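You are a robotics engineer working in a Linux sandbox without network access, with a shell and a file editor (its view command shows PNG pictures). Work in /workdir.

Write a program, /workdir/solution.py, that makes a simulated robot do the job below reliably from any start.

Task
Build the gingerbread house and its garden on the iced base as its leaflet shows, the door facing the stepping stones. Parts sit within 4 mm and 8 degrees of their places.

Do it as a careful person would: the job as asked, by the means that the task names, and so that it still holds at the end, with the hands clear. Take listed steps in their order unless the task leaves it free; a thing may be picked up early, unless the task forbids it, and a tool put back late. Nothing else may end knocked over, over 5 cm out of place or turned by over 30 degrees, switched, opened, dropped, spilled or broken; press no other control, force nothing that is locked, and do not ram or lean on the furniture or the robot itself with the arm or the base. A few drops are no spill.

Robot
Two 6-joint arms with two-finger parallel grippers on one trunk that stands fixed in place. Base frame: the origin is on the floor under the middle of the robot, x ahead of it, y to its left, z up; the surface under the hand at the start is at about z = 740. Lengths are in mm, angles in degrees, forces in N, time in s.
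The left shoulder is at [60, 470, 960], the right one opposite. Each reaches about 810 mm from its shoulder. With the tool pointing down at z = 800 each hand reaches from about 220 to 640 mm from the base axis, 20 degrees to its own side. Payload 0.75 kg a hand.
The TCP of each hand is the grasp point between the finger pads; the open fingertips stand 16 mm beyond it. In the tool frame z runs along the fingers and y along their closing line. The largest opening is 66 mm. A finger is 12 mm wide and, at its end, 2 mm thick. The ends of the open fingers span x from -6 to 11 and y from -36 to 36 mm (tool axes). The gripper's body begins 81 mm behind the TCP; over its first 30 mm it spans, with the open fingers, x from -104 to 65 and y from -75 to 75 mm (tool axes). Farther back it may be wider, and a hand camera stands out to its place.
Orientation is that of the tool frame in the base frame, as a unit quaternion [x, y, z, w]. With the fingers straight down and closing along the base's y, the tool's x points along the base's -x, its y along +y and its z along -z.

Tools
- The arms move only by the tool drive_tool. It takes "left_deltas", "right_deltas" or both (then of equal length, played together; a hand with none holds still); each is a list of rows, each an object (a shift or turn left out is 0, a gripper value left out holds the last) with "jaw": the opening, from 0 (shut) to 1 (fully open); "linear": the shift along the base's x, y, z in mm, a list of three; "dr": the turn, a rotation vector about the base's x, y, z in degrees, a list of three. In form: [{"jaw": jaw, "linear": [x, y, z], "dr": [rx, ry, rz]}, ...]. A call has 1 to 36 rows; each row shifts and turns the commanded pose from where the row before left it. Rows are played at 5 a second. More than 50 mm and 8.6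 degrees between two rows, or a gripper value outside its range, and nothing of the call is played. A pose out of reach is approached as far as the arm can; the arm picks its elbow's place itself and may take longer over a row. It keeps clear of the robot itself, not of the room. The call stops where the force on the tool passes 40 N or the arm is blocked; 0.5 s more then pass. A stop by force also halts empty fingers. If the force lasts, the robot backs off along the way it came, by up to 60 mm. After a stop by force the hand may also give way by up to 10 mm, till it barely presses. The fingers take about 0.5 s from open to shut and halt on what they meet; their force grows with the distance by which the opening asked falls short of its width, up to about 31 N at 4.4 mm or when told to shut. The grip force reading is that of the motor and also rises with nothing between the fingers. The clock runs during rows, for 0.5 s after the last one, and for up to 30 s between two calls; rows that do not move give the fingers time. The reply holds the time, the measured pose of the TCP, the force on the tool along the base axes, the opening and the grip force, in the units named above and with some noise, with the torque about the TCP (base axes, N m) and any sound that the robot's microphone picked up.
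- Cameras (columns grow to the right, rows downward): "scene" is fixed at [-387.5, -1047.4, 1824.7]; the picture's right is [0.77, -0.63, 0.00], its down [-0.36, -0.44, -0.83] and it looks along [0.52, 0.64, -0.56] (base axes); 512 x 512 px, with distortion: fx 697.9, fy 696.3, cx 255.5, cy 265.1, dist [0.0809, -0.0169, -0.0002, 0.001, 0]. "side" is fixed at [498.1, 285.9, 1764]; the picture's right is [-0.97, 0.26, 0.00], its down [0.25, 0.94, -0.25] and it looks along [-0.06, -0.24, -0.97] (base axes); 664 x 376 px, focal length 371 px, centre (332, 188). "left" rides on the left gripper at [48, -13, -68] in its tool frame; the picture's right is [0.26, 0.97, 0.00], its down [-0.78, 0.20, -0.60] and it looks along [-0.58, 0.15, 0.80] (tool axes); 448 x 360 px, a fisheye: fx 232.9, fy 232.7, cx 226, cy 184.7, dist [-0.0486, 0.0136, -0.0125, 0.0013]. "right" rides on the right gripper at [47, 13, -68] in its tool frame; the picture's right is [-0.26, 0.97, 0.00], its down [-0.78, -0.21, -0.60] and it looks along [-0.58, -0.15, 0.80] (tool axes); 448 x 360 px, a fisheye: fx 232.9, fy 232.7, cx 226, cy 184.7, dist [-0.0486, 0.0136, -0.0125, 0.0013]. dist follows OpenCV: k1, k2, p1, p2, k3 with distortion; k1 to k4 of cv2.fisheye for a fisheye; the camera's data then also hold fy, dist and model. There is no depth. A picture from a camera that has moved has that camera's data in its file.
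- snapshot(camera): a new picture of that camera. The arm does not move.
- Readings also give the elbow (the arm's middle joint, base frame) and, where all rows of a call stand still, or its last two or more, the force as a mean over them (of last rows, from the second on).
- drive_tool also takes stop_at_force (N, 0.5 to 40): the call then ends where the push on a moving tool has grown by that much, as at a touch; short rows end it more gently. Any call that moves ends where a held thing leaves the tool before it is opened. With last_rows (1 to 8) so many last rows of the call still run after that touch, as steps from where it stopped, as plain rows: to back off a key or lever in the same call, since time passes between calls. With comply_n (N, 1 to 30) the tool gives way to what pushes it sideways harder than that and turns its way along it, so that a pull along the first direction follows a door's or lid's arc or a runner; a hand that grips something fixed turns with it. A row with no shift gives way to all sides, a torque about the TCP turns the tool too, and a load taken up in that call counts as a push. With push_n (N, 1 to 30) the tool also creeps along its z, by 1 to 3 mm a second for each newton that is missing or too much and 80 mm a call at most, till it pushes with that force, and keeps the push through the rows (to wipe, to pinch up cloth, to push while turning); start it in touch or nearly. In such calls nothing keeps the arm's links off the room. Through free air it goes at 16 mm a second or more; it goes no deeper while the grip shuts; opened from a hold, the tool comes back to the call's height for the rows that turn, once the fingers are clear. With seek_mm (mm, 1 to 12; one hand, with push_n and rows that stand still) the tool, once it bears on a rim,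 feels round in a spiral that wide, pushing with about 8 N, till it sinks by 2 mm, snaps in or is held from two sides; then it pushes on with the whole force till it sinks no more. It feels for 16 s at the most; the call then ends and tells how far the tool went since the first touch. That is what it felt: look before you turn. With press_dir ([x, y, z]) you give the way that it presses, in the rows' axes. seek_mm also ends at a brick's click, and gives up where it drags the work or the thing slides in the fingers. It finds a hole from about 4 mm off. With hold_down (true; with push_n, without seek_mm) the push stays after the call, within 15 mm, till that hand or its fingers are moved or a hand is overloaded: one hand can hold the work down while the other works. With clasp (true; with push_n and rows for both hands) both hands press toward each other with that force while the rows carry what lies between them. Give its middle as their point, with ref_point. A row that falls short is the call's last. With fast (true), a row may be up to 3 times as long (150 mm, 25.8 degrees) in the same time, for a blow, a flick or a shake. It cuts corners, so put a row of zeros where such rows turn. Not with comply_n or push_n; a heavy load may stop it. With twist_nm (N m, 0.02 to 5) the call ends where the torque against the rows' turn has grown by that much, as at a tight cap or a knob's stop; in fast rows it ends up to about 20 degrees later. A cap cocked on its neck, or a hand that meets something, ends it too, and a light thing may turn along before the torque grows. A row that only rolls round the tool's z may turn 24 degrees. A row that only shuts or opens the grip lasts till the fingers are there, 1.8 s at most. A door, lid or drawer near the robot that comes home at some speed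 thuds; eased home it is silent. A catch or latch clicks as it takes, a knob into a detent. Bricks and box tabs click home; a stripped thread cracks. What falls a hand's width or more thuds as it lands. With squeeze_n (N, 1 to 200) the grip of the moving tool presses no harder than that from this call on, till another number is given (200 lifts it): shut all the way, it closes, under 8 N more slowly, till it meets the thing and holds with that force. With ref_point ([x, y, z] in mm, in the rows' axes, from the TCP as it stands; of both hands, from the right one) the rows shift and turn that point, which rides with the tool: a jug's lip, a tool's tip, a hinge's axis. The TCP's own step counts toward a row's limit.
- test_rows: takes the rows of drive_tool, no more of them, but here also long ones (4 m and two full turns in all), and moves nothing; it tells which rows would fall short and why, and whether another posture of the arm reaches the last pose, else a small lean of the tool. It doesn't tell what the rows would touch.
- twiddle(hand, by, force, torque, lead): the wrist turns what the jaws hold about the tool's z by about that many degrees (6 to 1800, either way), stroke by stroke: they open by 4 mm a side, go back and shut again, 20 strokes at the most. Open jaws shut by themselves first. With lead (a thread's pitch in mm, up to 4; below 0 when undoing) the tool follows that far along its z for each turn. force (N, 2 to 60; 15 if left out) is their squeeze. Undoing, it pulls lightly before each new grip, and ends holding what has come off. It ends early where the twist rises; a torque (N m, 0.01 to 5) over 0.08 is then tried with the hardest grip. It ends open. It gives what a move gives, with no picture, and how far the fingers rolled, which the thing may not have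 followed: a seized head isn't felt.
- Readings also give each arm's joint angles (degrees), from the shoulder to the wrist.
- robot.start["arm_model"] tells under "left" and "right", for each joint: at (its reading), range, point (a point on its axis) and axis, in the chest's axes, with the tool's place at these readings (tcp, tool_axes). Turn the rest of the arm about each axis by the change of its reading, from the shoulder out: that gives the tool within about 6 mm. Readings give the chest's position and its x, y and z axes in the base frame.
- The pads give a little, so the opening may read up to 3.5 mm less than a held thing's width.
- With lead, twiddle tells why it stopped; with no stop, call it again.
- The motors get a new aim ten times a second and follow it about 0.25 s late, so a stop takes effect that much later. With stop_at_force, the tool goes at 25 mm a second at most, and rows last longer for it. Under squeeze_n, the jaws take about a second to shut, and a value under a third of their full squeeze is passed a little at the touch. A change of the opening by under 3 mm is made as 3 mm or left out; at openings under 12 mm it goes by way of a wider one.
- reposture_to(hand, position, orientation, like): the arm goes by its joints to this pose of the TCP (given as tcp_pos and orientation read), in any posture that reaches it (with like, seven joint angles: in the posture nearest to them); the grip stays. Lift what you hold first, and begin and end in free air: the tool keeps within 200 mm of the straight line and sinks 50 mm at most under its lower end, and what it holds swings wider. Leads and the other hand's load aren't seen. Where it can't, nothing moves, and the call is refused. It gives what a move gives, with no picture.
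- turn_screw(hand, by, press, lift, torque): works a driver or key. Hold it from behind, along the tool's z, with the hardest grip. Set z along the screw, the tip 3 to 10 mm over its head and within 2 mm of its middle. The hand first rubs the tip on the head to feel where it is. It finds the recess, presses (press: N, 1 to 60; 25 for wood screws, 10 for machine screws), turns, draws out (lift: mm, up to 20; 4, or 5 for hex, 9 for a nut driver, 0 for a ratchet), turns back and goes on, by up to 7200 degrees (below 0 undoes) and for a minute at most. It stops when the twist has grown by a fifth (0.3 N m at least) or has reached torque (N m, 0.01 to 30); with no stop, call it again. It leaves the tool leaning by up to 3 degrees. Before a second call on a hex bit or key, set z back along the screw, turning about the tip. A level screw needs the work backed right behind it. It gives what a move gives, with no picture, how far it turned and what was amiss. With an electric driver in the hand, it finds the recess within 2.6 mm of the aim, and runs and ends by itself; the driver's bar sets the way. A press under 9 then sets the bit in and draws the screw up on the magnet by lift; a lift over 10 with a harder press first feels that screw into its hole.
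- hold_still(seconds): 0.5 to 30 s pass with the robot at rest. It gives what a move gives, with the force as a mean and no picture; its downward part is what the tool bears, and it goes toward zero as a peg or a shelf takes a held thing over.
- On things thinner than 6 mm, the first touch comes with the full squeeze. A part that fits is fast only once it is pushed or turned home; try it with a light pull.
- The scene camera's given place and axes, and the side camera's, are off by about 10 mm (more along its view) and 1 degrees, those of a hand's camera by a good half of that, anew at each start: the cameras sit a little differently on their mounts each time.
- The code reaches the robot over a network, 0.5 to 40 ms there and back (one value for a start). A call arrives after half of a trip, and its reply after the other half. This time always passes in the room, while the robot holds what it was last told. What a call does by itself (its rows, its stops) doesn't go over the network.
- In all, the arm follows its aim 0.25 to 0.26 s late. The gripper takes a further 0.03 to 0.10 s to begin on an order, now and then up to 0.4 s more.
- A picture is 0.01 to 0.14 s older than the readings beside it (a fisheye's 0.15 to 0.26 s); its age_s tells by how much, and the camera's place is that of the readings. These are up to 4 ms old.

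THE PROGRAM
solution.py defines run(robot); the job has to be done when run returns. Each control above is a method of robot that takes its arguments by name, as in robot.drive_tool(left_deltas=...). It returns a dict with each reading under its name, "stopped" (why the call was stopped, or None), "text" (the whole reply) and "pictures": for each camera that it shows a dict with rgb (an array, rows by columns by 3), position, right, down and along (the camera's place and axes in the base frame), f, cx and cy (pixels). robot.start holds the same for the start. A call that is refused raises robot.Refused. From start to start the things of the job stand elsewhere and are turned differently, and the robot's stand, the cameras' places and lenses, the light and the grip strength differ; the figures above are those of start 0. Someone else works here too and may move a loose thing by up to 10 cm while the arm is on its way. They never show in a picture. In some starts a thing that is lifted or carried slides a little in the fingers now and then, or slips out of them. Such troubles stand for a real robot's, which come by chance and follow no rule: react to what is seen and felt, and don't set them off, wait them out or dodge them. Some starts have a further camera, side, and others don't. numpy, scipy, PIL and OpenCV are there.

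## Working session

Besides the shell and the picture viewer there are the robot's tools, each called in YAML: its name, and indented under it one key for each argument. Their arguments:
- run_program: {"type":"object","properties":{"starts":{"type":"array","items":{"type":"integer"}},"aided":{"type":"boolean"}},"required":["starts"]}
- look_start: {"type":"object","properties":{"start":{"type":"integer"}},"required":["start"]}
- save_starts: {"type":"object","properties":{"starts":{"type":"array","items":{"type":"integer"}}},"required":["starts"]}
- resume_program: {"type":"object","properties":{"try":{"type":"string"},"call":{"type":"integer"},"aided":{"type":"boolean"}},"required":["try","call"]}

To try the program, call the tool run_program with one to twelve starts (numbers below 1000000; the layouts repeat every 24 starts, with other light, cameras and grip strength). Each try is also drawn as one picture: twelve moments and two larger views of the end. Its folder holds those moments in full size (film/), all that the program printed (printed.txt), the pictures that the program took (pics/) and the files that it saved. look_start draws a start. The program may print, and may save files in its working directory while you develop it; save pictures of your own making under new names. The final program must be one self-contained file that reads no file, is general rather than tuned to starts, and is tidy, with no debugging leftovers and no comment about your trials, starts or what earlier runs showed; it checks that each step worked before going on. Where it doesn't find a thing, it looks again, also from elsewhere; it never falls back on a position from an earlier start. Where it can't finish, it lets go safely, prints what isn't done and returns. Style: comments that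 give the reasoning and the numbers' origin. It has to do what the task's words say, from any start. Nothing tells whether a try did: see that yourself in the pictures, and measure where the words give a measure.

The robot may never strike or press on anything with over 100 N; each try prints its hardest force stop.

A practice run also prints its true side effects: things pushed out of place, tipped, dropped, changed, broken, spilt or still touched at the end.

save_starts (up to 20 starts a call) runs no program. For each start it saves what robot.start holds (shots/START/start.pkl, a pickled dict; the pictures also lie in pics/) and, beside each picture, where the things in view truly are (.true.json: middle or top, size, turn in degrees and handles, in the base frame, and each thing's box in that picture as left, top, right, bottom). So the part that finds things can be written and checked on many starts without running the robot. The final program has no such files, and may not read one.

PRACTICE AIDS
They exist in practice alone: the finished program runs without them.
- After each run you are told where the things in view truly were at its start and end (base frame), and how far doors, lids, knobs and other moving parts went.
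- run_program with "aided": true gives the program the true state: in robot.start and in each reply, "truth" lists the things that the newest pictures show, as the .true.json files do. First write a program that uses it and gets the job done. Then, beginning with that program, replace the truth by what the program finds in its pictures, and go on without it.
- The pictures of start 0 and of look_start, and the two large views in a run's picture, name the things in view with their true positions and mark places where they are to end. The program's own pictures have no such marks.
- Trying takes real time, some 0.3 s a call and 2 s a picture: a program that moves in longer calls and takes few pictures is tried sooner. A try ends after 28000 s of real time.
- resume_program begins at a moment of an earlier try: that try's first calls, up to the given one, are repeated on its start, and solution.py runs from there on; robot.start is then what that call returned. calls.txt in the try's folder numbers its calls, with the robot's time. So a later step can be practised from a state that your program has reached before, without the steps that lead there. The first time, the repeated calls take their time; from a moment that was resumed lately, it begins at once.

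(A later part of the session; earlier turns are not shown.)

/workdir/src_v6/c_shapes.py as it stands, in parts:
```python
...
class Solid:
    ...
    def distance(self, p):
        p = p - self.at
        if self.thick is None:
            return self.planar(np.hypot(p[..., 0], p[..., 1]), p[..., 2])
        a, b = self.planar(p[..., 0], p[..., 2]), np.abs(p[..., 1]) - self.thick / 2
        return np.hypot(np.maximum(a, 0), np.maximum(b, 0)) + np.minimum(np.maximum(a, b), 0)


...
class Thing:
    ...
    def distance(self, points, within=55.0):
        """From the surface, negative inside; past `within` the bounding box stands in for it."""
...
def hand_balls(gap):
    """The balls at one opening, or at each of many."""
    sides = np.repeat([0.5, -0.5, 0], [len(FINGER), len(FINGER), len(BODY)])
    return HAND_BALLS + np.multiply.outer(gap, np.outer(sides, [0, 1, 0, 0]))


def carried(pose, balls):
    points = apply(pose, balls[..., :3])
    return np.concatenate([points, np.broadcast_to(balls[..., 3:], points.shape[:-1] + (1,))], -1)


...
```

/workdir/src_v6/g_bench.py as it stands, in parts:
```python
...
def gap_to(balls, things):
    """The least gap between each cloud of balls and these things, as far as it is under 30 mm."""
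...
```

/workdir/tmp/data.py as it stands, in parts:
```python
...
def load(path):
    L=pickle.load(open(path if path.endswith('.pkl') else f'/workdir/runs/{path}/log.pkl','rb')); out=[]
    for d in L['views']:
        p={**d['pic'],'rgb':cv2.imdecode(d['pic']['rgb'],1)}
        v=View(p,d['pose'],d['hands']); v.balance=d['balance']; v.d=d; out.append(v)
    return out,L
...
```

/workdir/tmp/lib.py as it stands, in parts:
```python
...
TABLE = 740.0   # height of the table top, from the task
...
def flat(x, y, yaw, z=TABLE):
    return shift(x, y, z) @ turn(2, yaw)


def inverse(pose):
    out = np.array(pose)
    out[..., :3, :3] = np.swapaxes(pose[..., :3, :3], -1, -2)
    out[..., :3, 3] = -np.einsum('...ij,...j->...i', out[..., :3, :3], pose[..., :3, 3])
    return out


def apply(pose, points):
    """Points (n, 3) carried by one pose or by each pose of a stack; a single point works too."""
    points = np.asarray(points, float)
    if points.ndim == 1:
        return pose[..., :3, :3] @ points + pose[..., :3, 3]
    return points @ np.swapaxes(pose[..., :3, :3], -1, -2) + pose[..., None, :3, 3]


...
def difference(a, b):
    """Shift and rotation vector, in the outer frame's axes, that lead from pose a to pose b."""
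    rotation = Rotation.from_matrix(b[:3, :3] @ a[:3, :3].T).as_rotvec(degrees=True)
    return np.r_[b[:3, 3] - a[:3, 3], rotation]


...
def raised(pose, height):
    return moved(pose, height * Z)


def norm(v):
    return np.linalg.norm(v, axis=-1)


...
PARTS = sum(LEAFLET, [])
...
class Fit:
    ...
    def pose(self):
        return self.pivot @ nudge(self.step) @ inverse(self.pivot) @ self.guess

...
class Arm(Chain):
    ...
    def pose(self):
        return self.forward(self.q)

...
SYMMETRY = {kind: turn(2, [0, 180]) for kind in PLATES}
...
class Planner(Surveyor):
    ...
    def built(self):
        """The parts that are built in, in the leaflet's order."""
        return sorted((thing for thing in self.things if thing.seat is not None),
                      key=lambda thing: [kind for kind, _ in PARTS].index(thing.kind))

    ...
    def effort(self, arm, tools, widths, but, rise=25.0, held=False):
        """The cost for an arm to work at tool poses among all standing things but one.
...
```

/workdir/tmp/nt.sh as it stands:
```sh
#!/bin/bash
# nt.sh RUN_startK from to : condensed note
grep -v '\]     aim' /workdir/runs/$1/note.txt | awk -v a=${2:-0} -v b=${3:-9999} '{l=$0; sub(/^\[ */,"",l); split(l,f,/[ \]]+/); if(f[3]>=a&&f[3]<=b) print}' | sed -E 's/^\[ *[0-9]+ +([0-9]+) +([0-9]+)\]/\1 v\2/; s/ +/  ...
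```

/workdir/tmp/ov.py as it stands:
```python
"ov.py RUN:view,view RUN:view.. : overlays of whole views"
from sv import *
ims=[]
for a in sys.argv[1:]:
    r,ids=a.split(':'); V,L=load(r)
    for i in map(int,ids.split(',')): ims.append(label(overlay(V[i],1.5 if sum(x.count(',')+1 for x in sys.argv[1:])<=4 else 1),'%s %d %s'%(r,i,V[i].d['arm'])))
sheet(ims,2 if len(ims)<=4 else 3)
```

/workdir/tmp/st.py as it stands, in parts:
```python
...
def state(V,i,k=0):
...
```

```bash
cd /workdir && sed -n '/    def fit/,/    def overview/p' src/i_survey.py | head -90; cat src/j_grasps.py
```

```text
    def fit(self, kind, guess, views, but=(), loose=1.0):
        """Fit a thing that rests on something: it slides and turns more than it tips or rises."""
        pivot, spread = shift(*Thing(kind, guess).centre), [3, 3, 1, 1.5, 1.5, 3]
        if upright(kind, guess):
            pivot, spread = guess, [3, 1, 0.7, 3, 1, 1.5]
        elif kind == 'lollipop':
            down = TABLE + BALL_RADIUS - guess[2, 3]   # a ball that is so low lies on the table
            guess = raised(guess, down * (down > -5))
            pivot, spread = shift(*guess[:3, 3]), [3, 3, 0.2 if down > -5 else 2, 6, 6, 6]
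        elif kind not in RESTS:
            spread = [3, 3, 0.2, 0.03, 0.03, 2]
        others = [thing for thing in self.things if thing not in but]
        return Fit(kind, guess, views, loose * np.array(spread), others, pivot)

    def survey(self):
        """Find the kit's holders and all its parts."""
        self.things, self.missing = [self.base], [kind for kind, _ in PARTS]
        views = self.overview()
        guesses = flat(*grid(span(730, 930, 4), span(-150, 250, 4)), 0)   # it faces the robot
        self.things.append(self.best_fit(
            'leaflet', guesses[[agreements('leaflet', guesses, views, 3).argmax()]], views).thing)
        self.find_rack(views)
        self.far_end, self.left_end = np.inf, self.rack.centre[1] + 125
        guesses = sweep('block', flat(0, 0, 0), views, self.things, 3, self.resting_on(False, 30))
        self.things.append(self.best_fit('block', guesses, views).thing)
        self.right_end = self.things[-1].centre[1] - 115   # the table ends soon after the block
        self.find_missing(views)
        self.floor = TABLE

    def overview(self):


# ---------------------------------------------------------------------------------------------
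# The ways to hold each kind
# ---------------------------------------------------------------------------------------------

# The turns that leave a part looking the same.
SPINS = turn(2, span(0, 345, 15))
SYMMETRY = {kind: turn(2, [0, 180]) for kind in PLATES}
SYMMETRY.update({'roof': shift()[None], 'lollipop': SPINS, 'stem': SPINS, 'cap': SPINS,
                 'candy stick': np.vstack([SPINS, SPINS @ turn(0, 180)])})


def unseen(kind, holds, margin=0.0):
    """An endless cost where a hold turns a lollipop's stick away from the hand's camera."""
    return np.where((kind == 'lollipop') & (holds[..., 0, 2] > 0.1 - margin), np.inf, 0)


def fingertips(past=0.0):
    """Turns a frame into a tool pose whose fingertips reach `past` beyond that frame's origin."""
    return shift(-TIP_X, 0, np.asarray(past) - TIP_Z)


class Grasps:
    """Tool poses in a part's frame, with the part's width there and a cost for a poor hold.

    Each stands for all that its part's symmetry makes of it, as the hand cannot tell those apart.
    """

    def __init__(self, kind, *sets):
        tools, widths, costs = (np.concatenate(column) for column in zip(*sets))
        balls = carried(tools, hand_balls(widths + 6))
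        free = (Thing(kind, shift()).distance(balls[..., :3], 20) - balls[..., 3]).min(-1) > 0.5
        self.kind, self.tools, self.widths, self.costs = kind, tools[free], widths[free], costs[free]

    def around(self, pose):
        """The tool poses at a part, by grasp and by symmetry."""
        return pose @ SYMMETRY[self.kind] @ self.tools[:, None]


def by_faces(solid):
    """A plate between the pads, from any side. Off its middle, a push turns it in the grip."""
    step = max(solid.size[0] / 4, 6.5)
    tilts = np.r_[span(-60, 60, 10), span(80, 280, 20)]
    x, z, tilt, roll = grid(step * np.arange(4), span(6, 2 * solid.size[2], 0.8 * step), tilts,
                            (0, 180))
    tools = shift(x, 0, z) @ aim(0, tilt, roll) @ fingertips()
    across, back = grid((-4, 0, 4), (1, 5, 9, 13, 17))
    pad = apply(tools, np.c_[TIP_X + across, 0 * back, TIP_Z - back])
    inside = solid.planar(pad[..., 0], pad[..., 2]) < 0
    cover, root = inside.mean(1), apply(tools, [TIP_X, 0, TIP_Z - 30])
    keep = (cover > 0.55) & (inside[:, back < 6].mean(1) > 0.8)
    keep &= solid.planar(root[:, 0], root[:, 2]) > -3   # no deeper than the hand backs off
    costs = 4 * (1 - cover) + np.abs(pad[..., 0].mean(1)) / 12
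    return tools[keep], np.full(keep.sum(), solid.thick), costs[keep]


def by_rim(solid):
    """A plate that has fallen flat, between two places on its rim that face each other."""
    points, normals = along(np.vstack([solid.outline, solid.outline[:1]]), 6)
    i, j = np.nonzero(norm(points[:, None] - points) > 0)
    line = points[i] - points[j]
    slant = np.maximum(angle_between(line, normals[i]), angle_between(-line, normals[j]))
    middle = (points[i] + points[j]) / 2
    costs = 6 + slant / 6 + norm(middle - solid.centre[::2]) / 10
    good = np.flatnonzero((slant < 24) & (norm(line) < OPEN - 5) & (middle[:, 0] >= 0)
                          & (solid.planar(*middle.T) < -2))
    pick, tilt = grid(good[np.argsort(costs[good])[:40]], (-30, -15, 0, 15, 30))
    past = solid.thick / 2 - 1 - TIP_HALF * np.abs(np.sin(np.radians(tilt)))
    frames = shift(middle[pick, 0], 0, middle[pick, 1]) @ turn(0, 90)
    tools = frames @ aim(heading(line[pick]) - 90, tilt) @ fingertips(past)
    return (np.vstack([tools, tools @ shift(2 * TIP_X) @ turn(2, 180)]),
            np.tile(norm(line[pick]), 2), np.tile(costs[pick], 2))


def about_axis(width, heights, pasts, tilts, bearings=(0,), rolls=(0, 180), axis=(0, 0, 0)):
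    """A round part, at these heights on its axis. The farther past that, the safer the hold."""
    height, past, bearing, tilt, roll = grid(heights, pasts, bearings, tilts, rolls)
    tools = shift(*axis[:2], height) @ aim(bearing, tilt, roll) @ fingertips(past)
    return tools, np.full(len(tools), width), 0.4 * (max(pasts) - past) + 0.02 * np.abs(height)


GRASPS = {kind: Grasps(kind, by_faces(SOLIDS[kind][0]), by_rim(SOLIDS[kind][0])) for kind in PLATES}
GRASPS.update({kind: Grasps(kind, about_axis(*how)) for kind, how in {
    'roof': (19.0, [17], [2, 5], [0, 10, 20, *span(30, 54, 4)], span(0, 345, 15), (0, 180), KNOB),
    'candy stick': (9.0, [0, -22], [1, 2.5, 4], span(40, 140, 10)),
    'lollipop': (23.0, [0], [2, 4], [*span(0, 60, 5), *span(70, 150, 10)], [0], span(0, 345, 15)),
    'stem': (18.0, [19, 24], [3, 6], span(0, 130, 5)),
    'cap': (28.5, [5.5], [2, 3, 4], [*span(0, 50, 5), *span(130, 180, 10)])}.items()})
```

```bash
cd /workdir/tmp && cat ../src/b_kin.py | sed -n 1,75p; cat > t.py <<'EOF'
from sv import *
V,L=load('034_start131')
M=L['moves']
q=V[311].d['reading']+V[311].d['zero']
i0=min(range(len(M)),key=lambda i:norm(M[i][3]-q))
for m in M[i0-4:i0+22]:
    if m[0]=='left': print('q',m[2].round(0),'step',(m[2]-m[1]).round(1),'miss',(m[2]-m[3]).round(2),'trim',m[4].round(1),m[6])
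EOF
python3 t.py | sed -E 's/ +/ /g; s/\[ /[/g; s/\. / /g'
```

```text
# ---------------------------------------------------------------------------------------------
# Kinematics (link lengths and joint ranges as robot.start["arm_model"] gives them)
# ---------------------------------------------------------------------------------------------

UPPER_ARM = np.array([59.55, 0.0, 300.0])
FOREARM, HAND = 300.0, 199.74
# The ranges less what a reading can be off the true angle. The wrist stays bent by 7 degrees or
# more: straight, it is singular and the two rolls would whirl.
JOINT_LOW = np.array([-100.0, -75.0, 14.0, -150.0, 7.0, -168.0])
JOINT_HIGH = np.array([170.0, 69.4, 170.0, 150.0, 120.0, 168.0])


class Chain:
    """One arm's joints: waist, shoulder, elbow, forearm roll, wrist bend, tool roll."""

    def __init__(self, name):
        self.sign = 1.0 if name == 'right' else -1.0
        self.shoulder = np.array([60.0, -470.0 * self.sign, 960.0])

    def links(self, q):
        """The frame after each joint, and last the tool's."""
        q = np.moveaxis(np.asarray(q, float), -1, 0)
        frames = [shift(*self.shoulder) @ turn(2, self.sign * q[0])]
        for step in (turn(1, q[1]), shift(*UPPER_ARM) @ turn(1, q[2]),
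                     shift(z=FOREARM) @ turn(2, self.sign * q[3]), turn(1, q[4]),
                     turn(2, self.sign * q[5]), shift(z=HAND)):
            frames.append(frames[-1] @ step)
        return frames

    def forward(self, q):
        return self.links(q)[-1]

    def jacobian(self, q, point=None):
        """Shift (mm) of a point on the tool and turn (degrees), per degree of each joint."""
        frames = self.links(q)
        point = frames[-1][:3, 3] if point is None else point
        axes = np.array([f[:3, k] * (self.sign if k == 2 else 1.0)
                         for f, k in zip(frames, (2, 1, 1, 2, 1, 2))])
        levers = point - np.array([f[:3, 3] for f in frames[:6]])
        return np.vstack([np.radians(np.cross(axes, levers)).T, axes.T])

    def solve(self, pose):
        """Joint angles (elbow up) for tool poses; beyond reach the elbow comes out straight."""
        wrist = pose[..., :3, 3] - HAND * pose[..., :3, 2] - self.shoulder
        upper, far = norm(UPPER_ARM), norm(wrist)
        crank = np.degrees(np.arctan2(UPPER_ARM[0], UPPER_ARM[2]))

        def corner(a, b, opposite):
            cosine = (a * a + b * b - opposite * opposite) / (2 * a * b)
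            return np.degrees(np.arccos(np.clip(cosine, -1, 1)))

        waist = heading(wrist)
        shoulder = angle_between(wrist, Z) - corner(upper, far, FOREARM) - crank
        elbow = 180.0 - corner(upper, FOREARM, far) + crank
        rest = inverse(turn(2, waist) @ turn(1, shoulder + elbow)) @ pose
        return np.stack([self.sign * waist, shoulder, elbow, self.sign * heading(rest[..., :3, 2]),
                         angle_between(rest[..., :3, 2], Z),
                         self.sign * np.degrees(np.arctan2(rest[..., 2, 1], -rest[..., 2, 0]))], -1)

    def lifted(self, pose, height):
        """A pose that much higher, and drawn in toward the shoulder as far as reach demands."""
        inward = unit((self.shoulder - pose[:3, 3]) * [1, 1, 0])
        tries = np.array([moved(pose, height * Z + d * inward) for d in (0, 15, 30, 60, 100)])
        q = self.solve(tries[np.argmax(self.slack(tries) > 0)])
        return self.forward(np.clip(q, JOINT_LOW, JOINT_HIGH))

    def slack(self, pose):
        """Degrees left to the nearest joint limit; below 0 the pose is out of reach."""
        q = self.solve(pose)
        return np.minimum(q - JOINT_LOW - [0, 0, 6, 0, 0, 0], JOINT_HIGH - q).min(-1)
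q [50 27 113 -18 54 141.] step [-0.5 1.4 0.9 -0.7 -2.2 0.4] miss [-0.01 0.04 -0.2 0.02 0.22 -0.1 ] trim [0 -0.2 0 -0.1 0 0 ] 6
q [50 24 113 -17 58 140.] step [-0 -3.4 -0.3 0.8 3.6 -1.4] miss [0.11 0.06 -0.14 0.01 0.31 0.29] trim [0.1 -0.2 -0 -0.1 0.1 0.1] 7
q [64 54 30 -22 88 60.] step [13.4 29.9 -83 -5 30.4 -78.8] miss [-0.1 0.35 -0.92 -0.01 0.25 -0.26] trim [0 -0 -0.2 -0 0.1 -0 ] 17
q [61 59 43 -15 68 65.] step [-2.6 5.9 12 7.3 -19.5 4.2] miss [-0.07 -0.14 -0.74 0.07 0.42 -0.14] trim [-0 -0 -0.3 -0 0.2 -0 ] 8
q [65 58 48 -29 64 74.] step [3.7 -1.7 4.9 -14.3 -3.1 9 ] miss [-0.02 -0.24 -0.13 -0.16 -0.28 -0.04] trim [-0 -0.1 -0.3 -0.1 0.1 -0.1] 6
q [65 58 49 -30 64 75.] step [-0 0.5 0.1 -0.4 -1.2 0.5] miss [0.04 0.19 -0.18 -0.25 0.11 0.14] trim [0 -0.1 -0.3 -0.1 0.1 -0 ] 5
q [65 59 49 -30 63 75.] step [0 0.8 -0.1 -0.4 -0.5 0.6] miss [-0 0.08 0.32 0.12 -0.33 0.15] trim [0 -0.1 -0.3 -0.1 0.1 -0 ] 6
q [65 58 48 -30 64 75.] step [-0 -0.6 -0.1 0.2 0.7 -0.4] miss [-0.05 -0.22 0.2 -0.11 -0.17 0.24] trim [0 -0.1 -0.3 -0.1 0.1 -0 ] 5
q [65 59 45 -29 68 74.] step [-0 0.7 -2.9 0.6 3.5 -0.7] miss [0.02 -0.05 0.09 -0.05 -0.18 0.13] trim [0 -0.1 -0.3 -0.1 0.1 0 ] 5
q [65 60 45 -29 67 74.] step [0 0.7 0.3 -0.3 -1.1 0.7] miss [0.02 -0.13 0.18 -0.1 -0.22 0.08] trim [0 -0.1 -0.3 -0.1 0 0 ] 5
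q [65 61 45 -29 66 74.] step [0 0.5 0.3 -0.3 -0.9 0.5] miss [-0.03 0.08 0.31 -0.09 -0.09 -0.05] trim [0 -0.1 -0.3 -0.1 0 0 ] 5
q [65 60 45 -29 67 74.] step [0 -0.7 -0.2 0.2 0.7 -0.4] miss [-0 -0.26 -0.02 -0.24 0.07 -0.11] trim [0 -0.1 -0.3 -0.1 0 0 ] 5
q [65 59 45 -29 67 74.] step [-0.1 -1 0.3 -0 0.4 -0.5] miss [-0.06 -0.86 1.16 0.05 -0.71 0.01] trim [-0 -0.3 -0.1 -0.1 -0.1 0 ] 5
q [65 60 45 -29 66 74.] step [-0.1 -0.1 1.4 -0.2 -1.6 0.5] miss [0.11 -0.02 0.28 0.06 0.01 -0.08] trim [0 -0.3 -0 -0.1 -0.1 0 ] 5
q [65 60 45 -29 66 74.] step [0.1 -0 0.3 0.1 0 -0.1] miss [0.05 0.02 0.08 -0.44 0.06 0.17] trim [0 -0.3 -0 -0.2 -0.1 0.1] 1
q [65 61 46 -29 66 75.] step [0 0.7 0.2 -0.6 -0.6 0.6] miss [-0.24 -0.18 -0.1 0.19 0.25 -0.16] trim [0 -0.3 -0 -0.2 -0.1 0.1] 5
q [65 56 55 -32 57 78.] step [0.2 -4.6 9.3 -2.2 -7.9 3.3] miss [0.11 -0.28 0.39 0.28 -0.31 -0.2 ] trim [0 -0.3 -0 -0.2 -0.1 0.1] 5
q [62 60 46 -20 64 67.] step [-3 3.7 -9 12.2 6 -10.7] miss [0.09 0.15 0.52 0.03 -0.36 0.06] trim [0 -0.3 -0 -0.2 -0.1 0.1] 6
q [62 59 45 -19 66 67.] step [0 -1.1 -0.4 0.2 1.4 -0.5] miss [0.01 -0.19 0.77 0.02 -0.23 0.14] trim [0 -0.3 -0 -0.2 -0.1 0.1] 6
q [65 56 51 -30 62 75.] step [2.8 -2.8 7.9 -10.7 -4.6 8.6] miss [0.03 0.02 -0.24 -0.02 0.2 0.18] trim [0 -0.2 -0.1 -0.2 -0 0.1] 5
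q [65 57 51 -30 61 76.] step [0 0.8 -0 -0.3 -0.7 0.8] miss [0.01 -0.06 0.43 -0.19 -0.07 0.11] trim [0 -0.3 0 -0.3 -0.1 0.1] 5
q [65 57 51 -30 61 76.] step [0 -0.1 0.4 -0.2 -0.1 0.1] miss [0.03 -0.04 0.37 0.04 -0.21 -0.03] trim [0.1 -0.3 0.1 -0.3 -0.1 0.1] 1
q [65 57 51 -30 61 76.] step [0 -0 0.4 0 -0.2 -0 ] miss [0.02 0.09 -0.64 0.11 0.36 -0.12] trim [0.1 -0.3 -0 -0.2 -0 0.1] 1
q [65 57 51 -30 61 76.] step [0 0.1 -0.6 0.1 0.4 -0.1] miss [0.02 0.08 -0.58 0.11 0.31 -0.22] trim [0.1 -0.2 -0.2 -0.2 0.1 0 ] 1
q [65 58 52 -31 60 76.] step [0 0.7 -0.5 -0.1 -0.3 0.2] miss [-0.02 0.14 0.16 -0.15 0.05 -0.2 ] trim [0.1 -0.2 -0.2 -0.2 0.1 0 ] 5
```

```bash
cd /workdir && grep -E "verify|TROUBLE|review|take_stock" runs/034_start131/note.txt | sed -E 's/^\[ *[0-9]+ +([0-9]+) +([0-9]+)\]/\1 v\2/; s/ +/ /g; s/\[ /[/g; s/\.( |\])/\1/g' | cut -c1-120 | awk '/roof|candy|TROUBLE|UNSEAT|review/' ; cat tmp/ts.py | head -30
```

```text
1001 v143 verify SEATED roof [357 62 834]m0.93 n450 [-0.6 1.8 -0.4 -0.3 -0 0.2]
1076 v153 verify SEATED roof [282 64 834]m0.84 n459 [-1.3 0.7 -0.3 -0.4 -0.2 0.4]
1130 v163 verify SEATED candy stick [319 62 857]m0.69 n237 [-1.9 1.4 -0.5 -0.6 -0.1 0.2]
3242 v480 verify UNSEATED candy stick [317 68 851]m0.73 n262 [-1.2 6.5 -0.9 0 -0.1 -0.5]
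3254 v483 verify UNSEATED roof [371 78 826]m0.83 n469 [-0 0 -0 0 -0 -0]
3269 v486 verify UNSEATED roof [279 65 833]m0.88 n452 [-3.7 1.8 -0.3 0 0.2 0.1]
3284 v489 verify UNSEATED window gable [319 107 801]m0.12 n334 [-6.5 -2.4 1 1.9 -1.6 2 ]
3308 v492 review done
3417 v511 review done
"ts.py RUN [starts]: true places of the built parts against their seats, the first time each is believed seated and at the end"
from data import *
import sys,glob
def offsets(run,pick=-1):
    L=pickle.load(open(f'/workdir/runs/{run}/log.pkl','rb')); last={}; out={}
    for v in L['views']:
        tr=v['truth'] or []; base=[t for t in tr if 'base' in t['name']]
        if not base: continue
        G=flat(*base[0]['centre'][:2],base[0]['yaw'],TABLE)
        for t in tr:
            k=NAMES.get(t['name'])
            for n,(kind,seat) in enumerate(PARTS):
                if kind==k:
                    d=apply(inverse(G),t['centre'])-Thing(kind,seat).centre
                    if norm(d)<12 and not any(h and a==k for a,_,_,h in v['things']): out.setdefault(n,[]).append(d)
    return out
if __name__=='__main__':
  for run in sys.argv[1:]:
    o=offsets(run); print(run[-3:],' '.join('%s%s'%(PARTS[n][0][0],o[n][-1].round().astype(int)) for n in sorted(o)).replace('[ ','[').replace('  ',' '))
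```

```bash
cd /workdir/tmp && cat > tr.py <<'EOF'
"tr.py RUN name-part... : the true path of things, in the base's frame, wherever it changes"
from data import *
import sys
L=pickle.load(open(f'/workdir/runs/{sys.argv[1]}/log.pkl','rb')); seen={}; G=None
lo,hi=(int(x) for x in sys.argv[2].split(':'))
for i,v in enumerate(L['views']):
    tr=v['truth'] or []; base=[t for t in tr if 'base' in t['name']]
    if base:
        G=flat(*base[0]['centre'][:2],base[0]['yaw'],TABLE); c=np.r_[base[0]['centre'][:2],base[0]['yaw']]
        if norm(c-seen.get('B',0*c))>2.5 and lo<=i<=hi: print(i,int(v['t']),'BASE',c)
        if norm(c-seen.get('B',0*c))>2.5: seen['B']=c
    for t in tr:
        if G is not None and any(a in t['name'] for a in sys.argv[3:]):
            p=apply(inverse(G),t['centre']); old=seen.setdefault(t['name'],[])
            if all(norm(p-o)>2.2 for o in old[-4:]):
                old.append(p)
                if lo<=i<=hi and norm(p[:2])<150: print(i,int(v['t']),v['arm'][0],t['name'],p.round().astype(int),'yaw',t['yaw'],'tilt',t.get('tilt'),'held',[a for a,_,_,h in v['things'] if h])
EOF
python3 tr.py 034_start131 150:490 roof candy gable | cut -c1-130
```

```text
150 1069 l roof panel [ 1 30 92] yaw -1.0 tilt 40 held ['roof']
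234 1552 r door gable [-36 -12  63] yaw 180.0 tilt 1 held ['stem']
234 1552 r window gable [-35  69  63] yaw 179.0 tilt 7 held ['stem']
234 1552 r roof panel [ 1 34 92] yaw -1.0 tilt 40 held ['stem']
236 1559 r door gable [-38 -11  63] yaw 179.0 tilt 0 held []
236 1559 r roof panel [14 41 86] yaw -26.0 tilt 35 held []
236 1559 r roof panel [-75  29  93] yaw 179.0 tilt 40 held []
332 2038 l roof panel [15 43 85] yaw -26.0 tilt 35 held ['fence']
```

```bash
cd /workdir && W=150 tmp/nt.sh 034_start131 219 239; cd tmp; python3 ov.py 034_start131:226,227,230,233,234,236
```

```text
1468 v220 gauge v2 try0 m0.71 n104 [0 1.3 0.2 1.3 0.2 0.8] AT [1.4 -0.6 0.8 -0.2 -0.3 0.4]
1474 v222 verify SEATED pointed tree [445 15 794]m0.73 n137 [1.6 0.2 0.6 1.4 -0.3 2.7]
1480 v223 inspect stem [356 -274 762]m0.69 n74 [0.2 0 0.3 0 0 -0.2]
1491 v224 pregrasp m0.82 n74 [-0.8 -0.5 0.3 -0.9 0.1 -0]
1502 v224 closed 17.8/18 force 5.1 [-1 0.3 -0.1 -0.2 -0.1 -0.1]
1504 v225 gauge v1 try0 m0.82 n66 [0.8 0.9 -0.1 1.3 0.8 -0.6] 
1504 v225 pick True stem [354 -275 785] right tilt 19 gap 17.8 slack 42
1514 v226 gauge v1 try1 m0.66 n64 [-0.5 0.1 2.7 0.8 -0.8 -0.3] 
1525 v228 gauge v2 try0 m0.52 n124 [3.3 1.6 -0.5 -0.6 10.9 0.3] 
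1525 v228 lower stem right tilt 20 slack 26
1533 v230 gauge v2 try0 m0.44 n121 [0.3 2.3 -2.4 0.2 -7 0] AT [-1.8 3.3 12.9 5.8 4.3 -0.1]
1538 v232 gauge v2 try0 m0.78 n127 [-3.2 0.8 -0.9 2 -3.5 -0.6] 
1538 v232 lower stem right tilt 31 slack 28
1549 v234 gauge v2 try2 m0.49 n100 [1.8 0.3 -0.5 0 -14.3 0] AT [-3 1.6 10.2 8.5 11.7 0]
1553 v236 gauge v2 try0 m0.69 n94 [-0.1 0.5 -0.4 0.6 0.2 -0.1] AT [0.5 1 -0.4 0.4 -0.4 0.2]
1560 v238 verify SEATED stem [396 -14 765]m0.68 n126 [0.6 0.1 -0.2 -0.3 -0 -0.3]
1567 v239 inspect lollipop [359 -191 748]m1.00 n79 [-1.2 0.1 0.1 0.3 0.3 -1.4]
```

View /workdir/tmp/a.png

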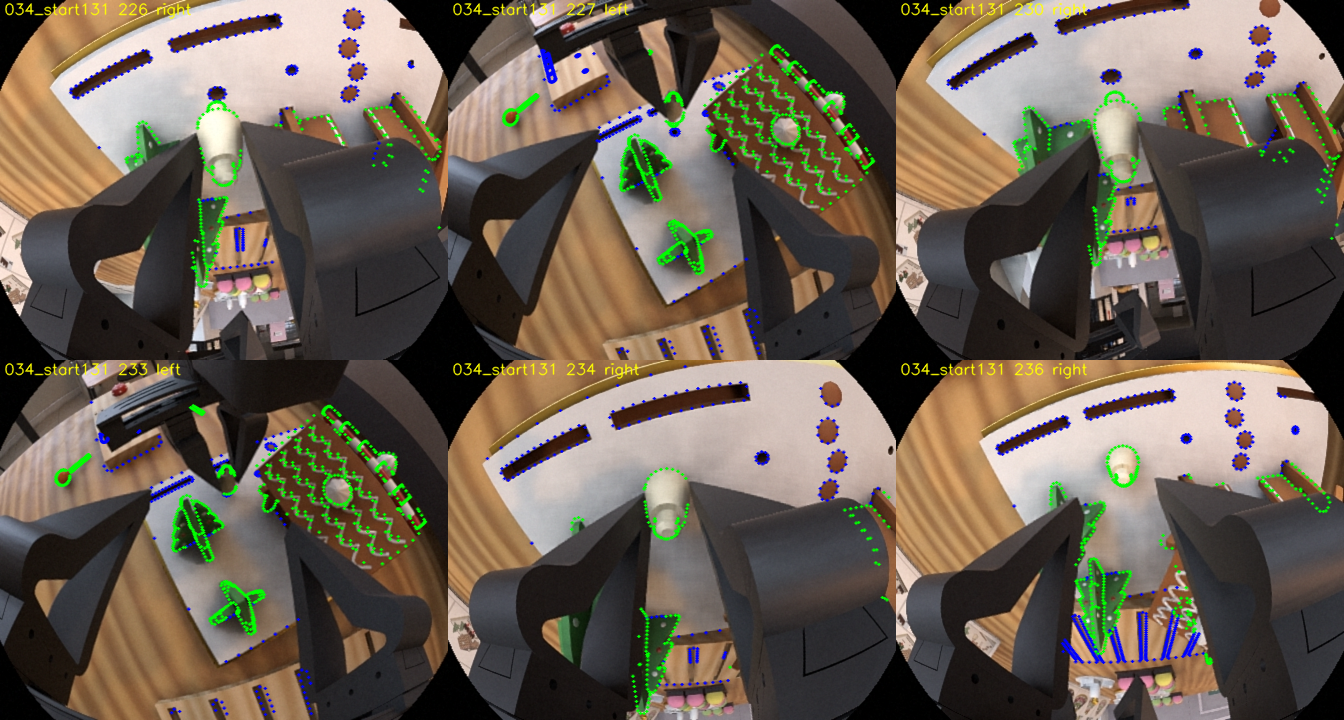

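```bash
cd /workdir/tmp && sed -n '/^TIP_X/,/^PART_BALLS/p' ../src/c_shapes.py | head -60; cat > t.py <<'EOF'
from st import *
V,L=load('034_start131')
for i in (228,230,232,234,236):
    b=state(V,i,131); arm=b.arms[1] if b.arms[1].name=='right' else b.arms[0]
    for gap in (18,25,33,44):
        balls=carried(arm.pose,hand_balls(gap)); 
        out=[]
        for t in b.built():
            d=t.distance(balls[:,:3],40)-balls[:,3]
            if d.min()<12: out.append((t.kind,round(d.min(),1),int(d.argmin())))
        print(i,gap,out)
print(hand_balls(25).round(0).tolist())
EOF
python3 t.py
```

```text
TIP_X, TIP_Z, TIP_HALF = 3.3, 15.5, 5.4   # middle and half width of a fingertip's edge


def finger_balls():
    """A finger is a wedge that widens by 0.3 and thickens by 0.36 mm for each mm from its tip."""
    balls = []
    for depth in (1, 3, 6, 10, 14, 19, 25, 32, 40, 50, 60, 72, 85):
        grown = min(depth, 68)
        radius, half = 1 + 0.14 * grown, TIP_HALF + 0.3 * grown
        for x in np.linspace(radius - half, half - radius, 4):
            balls.append((TIP_X - 0.03 * grown + x, 0.08 * grown + radius, TIP_Z - depth, radius))
    return np.array(balls)


FINGER = finger_balls()
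BODY = np.array([(0, y, -97, 21) for y in span(-57, 57, 19)]                     # rail
                + [(0, 0, z, 34) for z in (-125, -160, -195)]                    # motor, wrist
                + [(-45, 0, -122, 20), (-80, -6, -116, 26), (-80, 6, -116, 26)]  # housing
                + [(50, y, -73, 14) for y in (-13, 13)] + [(35, 0, -95, 16)])    # camera


HAND_BALLS = np.vstack([FINGER, FINGER * [1, -1, 1, 1], BODY])
OPEN = 66.0   # the largest opening


def hand_balls(gap):
    """The balls at one opening, or at each of many."""
    sides = np.repeat([0.5, -0.5, 0], [len(FINGER), len(FINGER), len(BODY)])
    return HAND_BALLS + np.multiply.outer(gap, np.outer(sides, [0, 1, 0, 0]))


def carried(pose, balls):
    points = apply(pose, balls[..., :3])
    return np.concatenate([points, np.broadcast_to(balls[..., 3:], points.shape[:-1] + (1,))], -1)


def part_balls(solid):
    """Balls along a solid's rim, or along its axis if it is round."""
    if solid.thick is None:
        heights = np.linspace(solid.half[0, 1], solid.half[-1, 1], 14)[1:-1]
        return np.c_[0 * heights, 0 * heights, heights, np.interp(heights, *solid.half.T[::-1])]
    points, normals = along(np.vstack([solid.outline, solid.outline[:1]]), 14)
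    radius = min(solid.size)
    if solid.size[2] == radius:   # a slab that lies flat
        x, y = grid(*(np.linspace(radius - s, s - radius, 6) for s in solid.size[:2]))
        return np.c_[x, y, 0 * x + radius, 0 * x + radius]
    return np.insert(points - radius * normals, [1, 2], [0, radius], axis=1)


def along(corners, step):
    """Points along an open, anticlockwise 2D polyline, each with its outward normal."""
    points, normals = [], []
    for a, b in zip(corners[:-1], corners[1:]):
        count = max(1, round(norm(b - a) / step))
        points += [a + (b - a) * (k + 0.5) / count for k in range(count)]
        normals += [unit(b - a)[::-1] * [1, -1]] * count
    return np.array(points), np.array(normals)


FOREARM_BALLS = np.array([(0, 0, z, 38.0) for z in span(0, 300, 37.5)])
228 18 [('roof', np.float64(8.9), 24)]
228 25 [('roof', np.float64(8.3), 24)]
228 33 [('roof', np.float64(7.6), 20)]
228 44 [('roof', np.float64(7.7), 20)]
230 18 [('roof', np.float64(7.4), 16)]
230 25 [('roof', np.float64(5.9), 16)]
230 33 [('roof', np.float64(5.1), 12)]
230 44 [('roof', np.float64(4.7), 12)]
232 18 [('roof', np.float64(8.6), 28)]
232 25 [('roof', np.float64(8.5), 28)]
232 33 [('roof', np.float64(8.4), 24)]
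232 44 [('roof', np.float64(8.6), 28)]
234 18 [('wall', np.float64(7.3), 36), ('roof', np.float64(-3.9), 36), ('footed tree', np.float64(11.5), 92)]
234 25 [('wall', np.float64(4.7), 36), ('roof', np.float64(-5.1), 36), ('footed tree', np.float64(9.2), 92), ('pointed tree', np.float64(9.9), 92)]
234 33 [('wall', np.float64(2.7), 36), ('door gable', np.float64(11.8), 36), ('roof', np.float64(-5.2), 36), ('footed tree', np.float64(6.9), 92), ('pointed tree', np.float64(6.6), 92)]
234 44 [('wall', np.float64(1.5), 36), ('door gable', np.float64(10.5), 40), ('roof', np.float64(-7.2), 40), ('footed tree', np.float64(4.8), 92), ('pointed tree', np.float64(2.5), 92)]
236 18 []
236 25 []
236 33 []
236 44 []
[[-1.0, 14.0, 14.0, 1.0], [2.0, 14.0, 14.0, 1.0], [5.0, 14.0, 14.0, 1.0], [8.0, 14.0, 14.0, 1.0], [-2.0, 14.0, 12.0, 1.0], [2.0, 14.0, 12.0, 1.0], [5.0, 14.0, 12.0, 1.0], [8.0, 14.0, 12.0, 1.0], [-2.0, 15.0, 10.0, 2.0], [1.0, 15.0, 10.0, 2.0], [5.0, 15.0, 10.0, 2.0], [8.0, 15.0, 10.0, 2.0], [-3.0, 16.0, 6.0, 2.0], [1.0, 16.0, 6.0, 2.0], [5.0, 16.0, 6.0, 2.0], [9.0, 16.0, 6.0, 2.0], [-4.0, 17.0, 2.0, 3.0], [1.0, 17.0, 2.0, 3.0], [5.0, 17.0, 2.0, 3.0], [10.0, 17.0, 2.0, 3.0], [-5.0, 18.0, -4.0, 4.0], [0.0, 18.0, -4.0, 4.0], [5.0, 18.0, -4.0, 4.0], [10.0, 18.0, -4.0, 4.0], [-6.0, 19.0, -10.0, 4.0], [-0.0, 19.0, -10.0, 4.0], [5.0, 19.0, -10.0, 4.0], [11.0, 19.0, -10.0, 4.0], [-7.0, 21.0, -16.0, 5.0], [-1.0, 21.0, -16.0, 5.0], [6.0, 21.0, -16.0, 5.0], [12.0, 21.0, -16.0, 5.0], [-9.0, 22.0, -24.0, 7.0], [-1.0, 22.0, -24.0, 7.0], [6.0, 22.0, -24.0, 7.0], [13.0, 22.0, -24.0, 7.0], [-11.0, 24.0, -34.0, 8.0], [-2.0, 24.0, -34.0, 8.0], [6.0, 24.0, -34.0, 8.0], [14.0, 24.0, -34.0, 8.0], [-12.0, 27.0, -44.0, 9.0], [-3.0, 27.0, -44.0, 9.0], [6.0, 27.0, -44.0, 9.0], [15.0, 27.0, -44.0, 9.0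], [-14.0, 28.0, -56.0, 11.0], [-4.0, 28.0, -56.0, 11.0], [6.0, 28.0, -56.0, 11.0], [17.0, 28.0, -56.0, 11.0], [-14.0, 28.0, -70.0, 11.0], [-4.0, 28.0, -70.0, 11.0], [6.0, 28.0, -70.0, 11.0], [17.0, 28.0, -70.0, 11.0], [-1.0, -14.0, 14.0, 1.0], [2.0, -14.0, 14.0, 1.0], [5.0, -14.0, 14.0, 1.0], [8.0, -14.0, 14.0, 1.0], [-2.0, -14.0, 12.0, 1.0], [2.0, -14.0, 12.0, 1.0], [5.0, -14.0, 12.0, 1.0], [8.0, -14.0, 12.0, 1.0], [-2.0, -15.0, 10.0, 2.0], [1.0, -15.0, 10.0, 2.0], [5.0, -15.0, 10.0, 2.0], [8.0, -15.0, 10.0, 2.0], [-3.0, -16.0, 6.0, 2.0], [1.0, -16.0, 6.0, 2.0], [5.0, -16.0, 6.0, 2.0], [9.0, -16.0, 6.0, 2.0], [-4.0, -17.0, 2.0, 3.0], [1.0, -17.0, 2.0, 3.0], [5.0, -17.0, 2.0, 3.0], [10.0, -17.0, 2.0, 3.0], [-5.0, -18.0, -4.0, 4.0], [0.0, -18.0, -4.0, 4.0], [5.0, -18.0, -4.0, 4.0], [10.0, -18.0, -4.0, 4.0], [-6.0, -19.0, -10.0, 4.0], [-0.0, -19.0, -10.0, 4.0], [5.0, -19.0, -10.0, 4.0], [11.0, -19.0, -10.0, 4.0], [-7.0, -21.0, -16.0, 5.0], [-1.0, -21.0, -16.0, 5.0], [6.0, -21.0, -16.0, 5.0], [12.0, -21.0, -16.0, 5.0], [-9.0, -22.0, -24.0, 7.0], [-1.0, -22.0, -24.0, 7.0], [6.0, -22.0, -24.0, 7.0], [13.0, -22.0, -24.0, 7.0], [-11.0, -24.0, -34.0, 8.0], [-2.0, -24.0, -34.0, 8.0], [6.0, -24.0, -34.0, 8.0], [14.0, -24.0, -34.0, 8.0], [-12.0, -27.0, -44.0, 9.0], [-3.0, -27.0, -44.0, 9.0], [6.0, -27.0, -44.0, 9.0], [15.0, -27.0, -44.0, 9.0], [-14.0, -28.0, -56.0, 11.0], [-4.0, -28.0, -56.0, 11.0], [6.0, -28.0, -56.0, 11.0], [17.0, -28.0, -56.0, 11.0], [-14.0, -28.0, -70.0, 11.0], [-4.0, -28.0, -70.0, 11.0], [6.0, -28.0, -70.0, 11.0], [17.0, -28.0, -70.0, 11.0], [0.0, -57.0, -97.0, 21.0], [0.0, -38.0, -97.0, 21.0], [0.0, -19.0, -97.0, 21.0], [0.0, 0.0, -97.0, 21.0], [0.0, 19.0, -97.0, 21.0], [0.0, 38.0, -97.0, 21.0], [0.0, 57.0, -97.0, 21.0], [0.0, 0.0, -125.0, 34.0], [0.0, 0.0,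 -160.0, 34.0], [0.0, 0.0, -195.0, 34.0], [-45.0, 0.0, -122.0, 20.0], [-80.0, -6.0, -116.0, 26.0], [-80.0, 6.0, -116.0, 26.0], [50.0, -13.0, -73.0, 14.0], [50.0, 13.0, -73.0, 14.0], [35.0, 0.0, -95.0, 16.0]]
```

```bash
cd /workdir/tmp && awk '{l=$0; sub(/^\[ */,"",l); split(l,f,/[ \]]+/); if(f[3]>=232&&f[3]<=236) print}' ../runs/034_start131/note.txt | grep aim | cut -c17-120; cat > t.py <<'EOF'
from st import *
V,L=load('034_start131')
b=state(V,234,131); arm=[a for a in b.arms if a.load][0]
print(arm.name,arm.pose.round(2))
print('load',arm.load.pose.round(2))
seat=b.base.pose@PARTS[11][1]; print(PARTS[11][0])
poses=seat@SYMMETRY['stem']; tools=poses@inverse(arm.hold)
c=b.effort(arm,tools,arm.width,None,29,True); print(c.round(1))
k=np.argmin([norm(difference(t,arm.pose)[3:]) for t in tools]); print(k,difference(tools[k],arm.pose).round(1))
for h in (0,5,10,14,20,27):
    balls=carried(raised(tools[k],h),hand_balls(25)); print(h,gap_to(balls,b.built()).round(1))
EOF
python3 t.py; sed -n '/    def clearance/,/^    def /p' ../src/g_bench.py;  sed -n '/^def gap_to/,/^def /p' ../src/*.py
```

```text
    aim [-0.3 -0.  26. ] err [-0.8 -0.7 -0.1 -0.1 -0.1  0.2]
    aim [-0.3 -0.  17. ] err [ 1.3 -0.3 -3.2 -0.3  0.1  0.2]
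    aim [-0.3 -0.  10. ] err [ 0.6 -0.5 -0.4  0.1  0.   0.1]
    aim [-0.3 -0.  -2. ] err [0.4 1.  1.1 0.2 0.1 0.2]
right [[ -0.02  -1.     0.   397.12]
 [ -0.99   0.02   0.11  -8.58]
 [ -0.11  -0.    -0.99 775.49]
 [  0.     0.     0.     1.  ]]
load [[  0.69   0.72  -0.   396.78]
 [ -0.72   0.69  -0.   -13.44]
 [ -0.     0.     1.   742.65]
 [  0.     0.     0.     1.  ]]
stem
[3.9 5.5 8.4 inf inf inf inf inf inf inf inf inf inf inf inf inf inf inf inf inf inf inf inf 4. ]
21 [ 0.7  0.6 -0.8  0.2 -0.1  0.2]
0 -4.7
5 -2.6
10 -1.9
14 -0.8
20 0.8
27 2.4
    def clearance(self, balls, things):
        """The least gap between each cloud of balls and the room with these things in it."""
        x, y, z = np.moveaxis(balls[..., :3], -1, 0)
        gaps = np.minimum(z - self.floor, np.maximum(x - 170, z - 835))   # the robot's platform
        gaps = np.minimum(gaps, np.hypot(x - 20, y) - 60)                 # its post
        shoulders = np.stack([x - 60, np.abs(y) - 470, np.maximum(z - 980, 0)], -1)
        gaps = np.minimum(gaps, norm(shoulders) - 100)                    # and its shoulders
        gaps = np.minimum(gaps, 0.9 * (self.far_end - x) + 0.42 * (z - TABLE))
        # To the left of the rack stands someone else's work, up to 80 mm high.
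        beside = np.maximum(self.left_end - y, 310 - x)
        gaps = np.minimum(gaps, np.maximum(beside, z - TABLE - 80))
        return np.minimum((gaps - balls[..., 3]).min(-1), gap_to(balls, things))

    def room_for(self, arm, q, gap=None, mind_other=True):
def gap_to(balls, things):
    """The least gap between each cloud of balls and these things, as far as it is under 30 mm."""
    points, gaps = balls[..., :3], np.full(balls.shape[:-2], 30.0)
    low, high = points.reshape(-1, 3).min(0) - 70, points.reshape(-1, 3).max(0) + 70
    for thing in things:
        if norm(thing.centre - np.clip(thing.centre, low, high)) < norm(thing.size):
            gaps = np.minimum(gaps, (thing.distance(points) - balls[..., 3]).min(-1))
    return gaps


def from_side(way, weight=0.06):
```

```bash
cd /workdir/tmp && python3 tr.py 034_start129 100:260 roof candy gable | cut -c1-110; W=125 ./nt.sh 034_start129 130 175 | grep -v -E "pregrasp|closed|inspect"
```

```text
100 617 l door gable [-33 -13 123] yaw -3.0 tilt 1 held ['door gable']
102 625 l door gable [-34 -13 111] yaw -4.0 tilt 1 held ['door gable']
104 629 l door gable [-35 -11  86] yaw -3.0 tilt 0 held ['door gable']
106 632 l door gable [-35 -12  82] yaw -3.0 tilt 0 held ['door gable']
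108 636 l door gable [-35 -11  63] yaw -4.0 tilt 0 held ['door gable']
115 682 r roof panel [  2  27 126] yaw 177.0 tilt 43 held ['roof']
116 692 r roof panel [  4  28 113] yaw 177.0 tilt 42 held ['roof']
118 701 r roof panel [ 1 26 92] yaw 177.0 tilt 40 held ['roof']
127 776 r roof panel [ 1 26 92] yaw 177.0 tilt 40 held []
129 805 r roof panel [-70  27 156] yaw -4.0 tilt 43 held ['roof']
130 813 r roof panel [-74  28 114] yaw -3.0 tilt 43 held ['roof']
132 822 r roof panel [-73  27  92] yaw -3.0 tilt 40 held ['roof']
133 823 l roof panel [ 0 27 92] yaw 177.0 tilt 40 held ['roof']
144 887 r door gable [-36 -14  63] yaw -3.0 tilt 0 held []
144 887 r roof panel [ 5 25 95] yaw 177.0 tilt 48 held []
144 887 r roof panel [-74  25  92] yaw -3.0 tilt 40 held []
189 1155 r roof panel [  5  25 116] yaw 177.0 tilt 48 held ['roof']
190 1163 r roof panel [  6  25 152] yaw 176.0 tilt 39 held ['roof']
191 1172 r roof panel [  6  26 111] yaw 176.0 tilt 38 held ['roof']
193 1179 r roof panel [ 4 25 95] yaw 172.0 tilt 32 held ['roof']
193 1179 r roof panel [-74  24  92] yaw -3.0 tilt 40 held ['roof']
195 1184 r roof panel [  4  25 108] yaw 172.0 tilt 32 held ['roof']
216 1313 r roof panel [  5  27 153] yaw 175.0 tilt 39 held ['roof']
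217 1322 r roof panel [  5  28 108] yaw 176.0 tilt 37 held ['roof']
217 1322 r roof panel [-74  25  92] yaw -3.0 tilt 40 held ['roof']
219 1329 r roof panel [ 6 25 94] yaw 171.0 tilt 32 held ['roof']
221 1334 r roof panel [  6  24 108] yaw 171.0 tilt 32 held ['roof']
239 1450 r roof panel [-73  25  92] yaw -4.0 tilt 40 held ['roof']
242 1487 r door gable [-33 -12  63] yaw -4.0 tilt 0 held ['roof']
242 1487 r window gable [-35  68  63] yaw -4.0 tilt 0 held ['roof']
242 1487 r roof panel [-70  28 110] yaw -4.0 tilt 40 held ['roof']
243 1498 r roof panel [  6  25 124] yaw 177.0 tilt 42 held ['roof']
244 1506 r roof panel [  4  26 114] yaw 177.0 tilt 43 held ['roof']
246 1515 r roof panel [ 4 22 95] yaw 174.0 tilt 32 held ['roof']
248 1520 r roof panel [  4  22 107] yaw 174.0 tilt 32 held ['roof']
252 1537 r roof panel [  5  25 109] yaw 174.0 tilt 32 held ['roof']
254 1547 r roof panel [ 7 26 94] yaw 169.0 tilt 32 held ['roof']
256 1552 r roof panel [  7  27 108] yaw 169.0 tilt 33 held ['roof']
258 1561 r roof panel [ 5 24 94] yaw 173.0 tilt 32 held ['roof']
805 v130 gauge v1 try0 m0.65 n150 [-0.3 0.2 0.5 -0.2 0.1 0.1] 
814 v132 gauge v2 try0 m0.60 n333 [1.2 1 -3.2 1.8 -0.8 0.3] 
814 v132 lower roof right tilt 1 slack 21
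823 v134 gauge v2 try0 m0.63 n329 [-0.7 0.2 -0.6 1.5 1.9 -0.6] AT [2.5 -0.2 -0.9 1 -2 1.4]
830 v136 verify SEATED roof [425 -37 833]m0.89 n451 [1 1 -0.9 -0.1 -0.5 0.7]
858 v139 gauge v1 try0 m0.84 n82 [-0.4 -0.1 -0.1 0 -0 -0.2] 
858 v139 pick True candy stick [480 -296 785] right tilt 1 gap 8.0 slack 36
867 v140 gauge v1 try0 m0.80 n81 [-0 0.1 0.1 -0 0.2 -0.5] 
874 v142 gauge v2 try0 m0.49 n172 [0 1.2 -0.4 -0.2 0.1 -0.6] 
874 v142 lower candy stick right tilt 0 slack 26
882 v144 gauge v2 try0 m0.53 n164 [-0.2 0.6 0.9 -0.1 -0.6 -0.7] AT [0.5 -4.5 1.6 -0.7 0 -0.3]
893 v147 sight_base m0.97 n134 [2.1 -0.3 0.1] | m0.98 n133 [-0.1 0.2 0.7]
900 v149 verify UNSEATED candy stick [380 -27 847]m0.11 n224 [9.4 -2.1 -0.8 -1.8 0.3 4.4]
954 v159 follow base [356 -4 748]m0.86 n835 [-0.3 -0.3 -1.5 -0.1 0 0.3]
954 v159 follow rack [414 215 745]m0.89 n1004 [0.6 1.4 -1.6 0 0 -0.2]
954 v159 follow block [454 -293 749]m0.07 n1004 [-0.7 1.1 -0.1 0 0 1.8]
976 v163 verify SEATED roof [426 -36 833]m0.83 n426 [1.9 1.9 -0.5 0.2 -0.3 0.1]
993 v166 sight_base m0.90 n95 [3.4 0.9 0.2] | m0.96 n113 [1.2 1.1 1.4]
993 v166 verify UNSEATED roof [347 -29 835]m0.59 n439 [-0 0 -0 -0 -0 -0]
999 v167 sight_base m0.89 n186 [-2.9 -0.4 0.2] | m0.90 n186 [0.1 0.3 0.2]
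1008 v169 verify SEATED door gable [391 6 802]m0.41 n238 [-0 -0 0 -0 0 0]
1008 v169 verify SEATED window gable [385 -74 802]m0.64 n71 [-1.5 -0.2 0 -0.2 -0.6 -0]
1016 v170 sight_base m0.90 n111 [3.1 -0.8 0.8] | m0.95 n122 [1.1 0.2 1.5]
1016 v170 verify SEATED wall [349 -32 778]m0.59 n76 [0.4 0.1 -0 0 -0.2 0.4]
1016 v170 verify SEATED wall [433 -37 778]m0.66 n45 [1 1 0 -0.4 -0.2 0.8]
1016 v170 review done
1016 v170 take_stock missing ['candy stick']
1016 v170 step TROUBLE no roof can be reached [('step', 2706), ('build_in', 2682), ('take', 2586)]
```

```bash
cd /workdir/tmp && python3 sv.py 034_start129 z2.2 140 141 142 143 144 145;  awk '{l=$0; sub(/^\[ */,"",l); split(l,f,/[ \]]+/); if(f[3]>=142&&f[3]<=144) print}' ../runs/034_start129/note.txt | grep aim | cut -c17-120; for k in 124 125 126 127 128 129 130 131 132 133; do grep -A8 "lower candy" ../runs/034_start$k/note.txt | grep -E "aim|AT" | tail -2 | sed -E 's/^\[[^]]*\]//; s/ +/ /g; s/gauge.*AT/AT/' | tr '\n' ' '; echo; done
```

```text
    aim [ 0. 13.  0.] err [-0.1 -0.5 -0.9  0.2  0.   0.1]
    aim [0. 4. 0.] err [ 0.5  0.6 -0.2  0.3  0.1  0.1]
    aim [ 0. -3.  0.] err [ 1.1 -0.8  1.5 -0.1 -0.1 -0.2]
 AT [-0. -2.2 0.7 0.5 0.1 0.1]  verify SEATED candy stick [307. 6. 857.]m0.63 n218 [ 1.1 0.7 -0.6 -0.1 0.2 -0.5] 
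 AT [-0.8 -0.2 -0.2 0.2 0.1 -0.3]  verify SEATED candy stick [355. 122. 858.]m0.67 n221 [ 0. 0.5 -0.5 -0. -0.1 -0.1] 
 AT [ 0.3 -0.7 -0.4 -0.5 -0.3 0.2]  verify SEATED candy stick [364. 126. 858.]m0.67 n219 [ 0.4 0.7 -1.1 -0. 0.3 1.2] 
 AT [ 0.8 -2.6 -0.5 -0.2 -0.5 0.2]  verify SEATED candy stick [346. 3. 858.]m0.75 n220 [ 1.3 -0.1 -0.1 -0.1 -0.1 -1.1] 
 AT [-0.8 -2.3 -0.6 0.8 -0.4 -0.2]  verify SEATED candy stick [343. -37. 857.]m0.67 n248 [ 0.7 -1.9 -1. 0.1 0.7 0.5] 
 AT [ 0.5 -4.5 1.6 -0.7 0. -0.3]  verify UNSEATED candy stick [380. -27. 847.]m0.11 n224 [ 9.4 -2.1 -0.8 -1.8 0.3 4.4] 
 AT [-0.8 -0.8 -0.2 0.3 1.1 -0.1]  verify SEATED candy stick [360. 3. 857.]m0.69 n224 [-0.1 0.5 -1.2 0.1 0.4 0.1] 
 AT [-0.2 -0.3 -1.5 0.6 -0.2 0. ]  verify SEATED candy stick [319. 62. 857.]m0.69 n237 [-1.9 1.4 -0.5 -0.6 -0.1 0.2] 
 AT [ 0.4 -2.4 -0.4 -0.2 -0. 0.1]  verify SEATED candy stick [377. 59. 858.]m0.76 n227 [ 0.2 0.8 -1.1 0. -0.4 0.1] 
 AT [ 0.1 -3.9 0.3 0.2 -0.2 -0.1]  verify SEATED candy stick [385. -54. 859.]m0.78 n226 [ 0.8 0.3 -0.7 0.1 -0.1 -0.1] 
```

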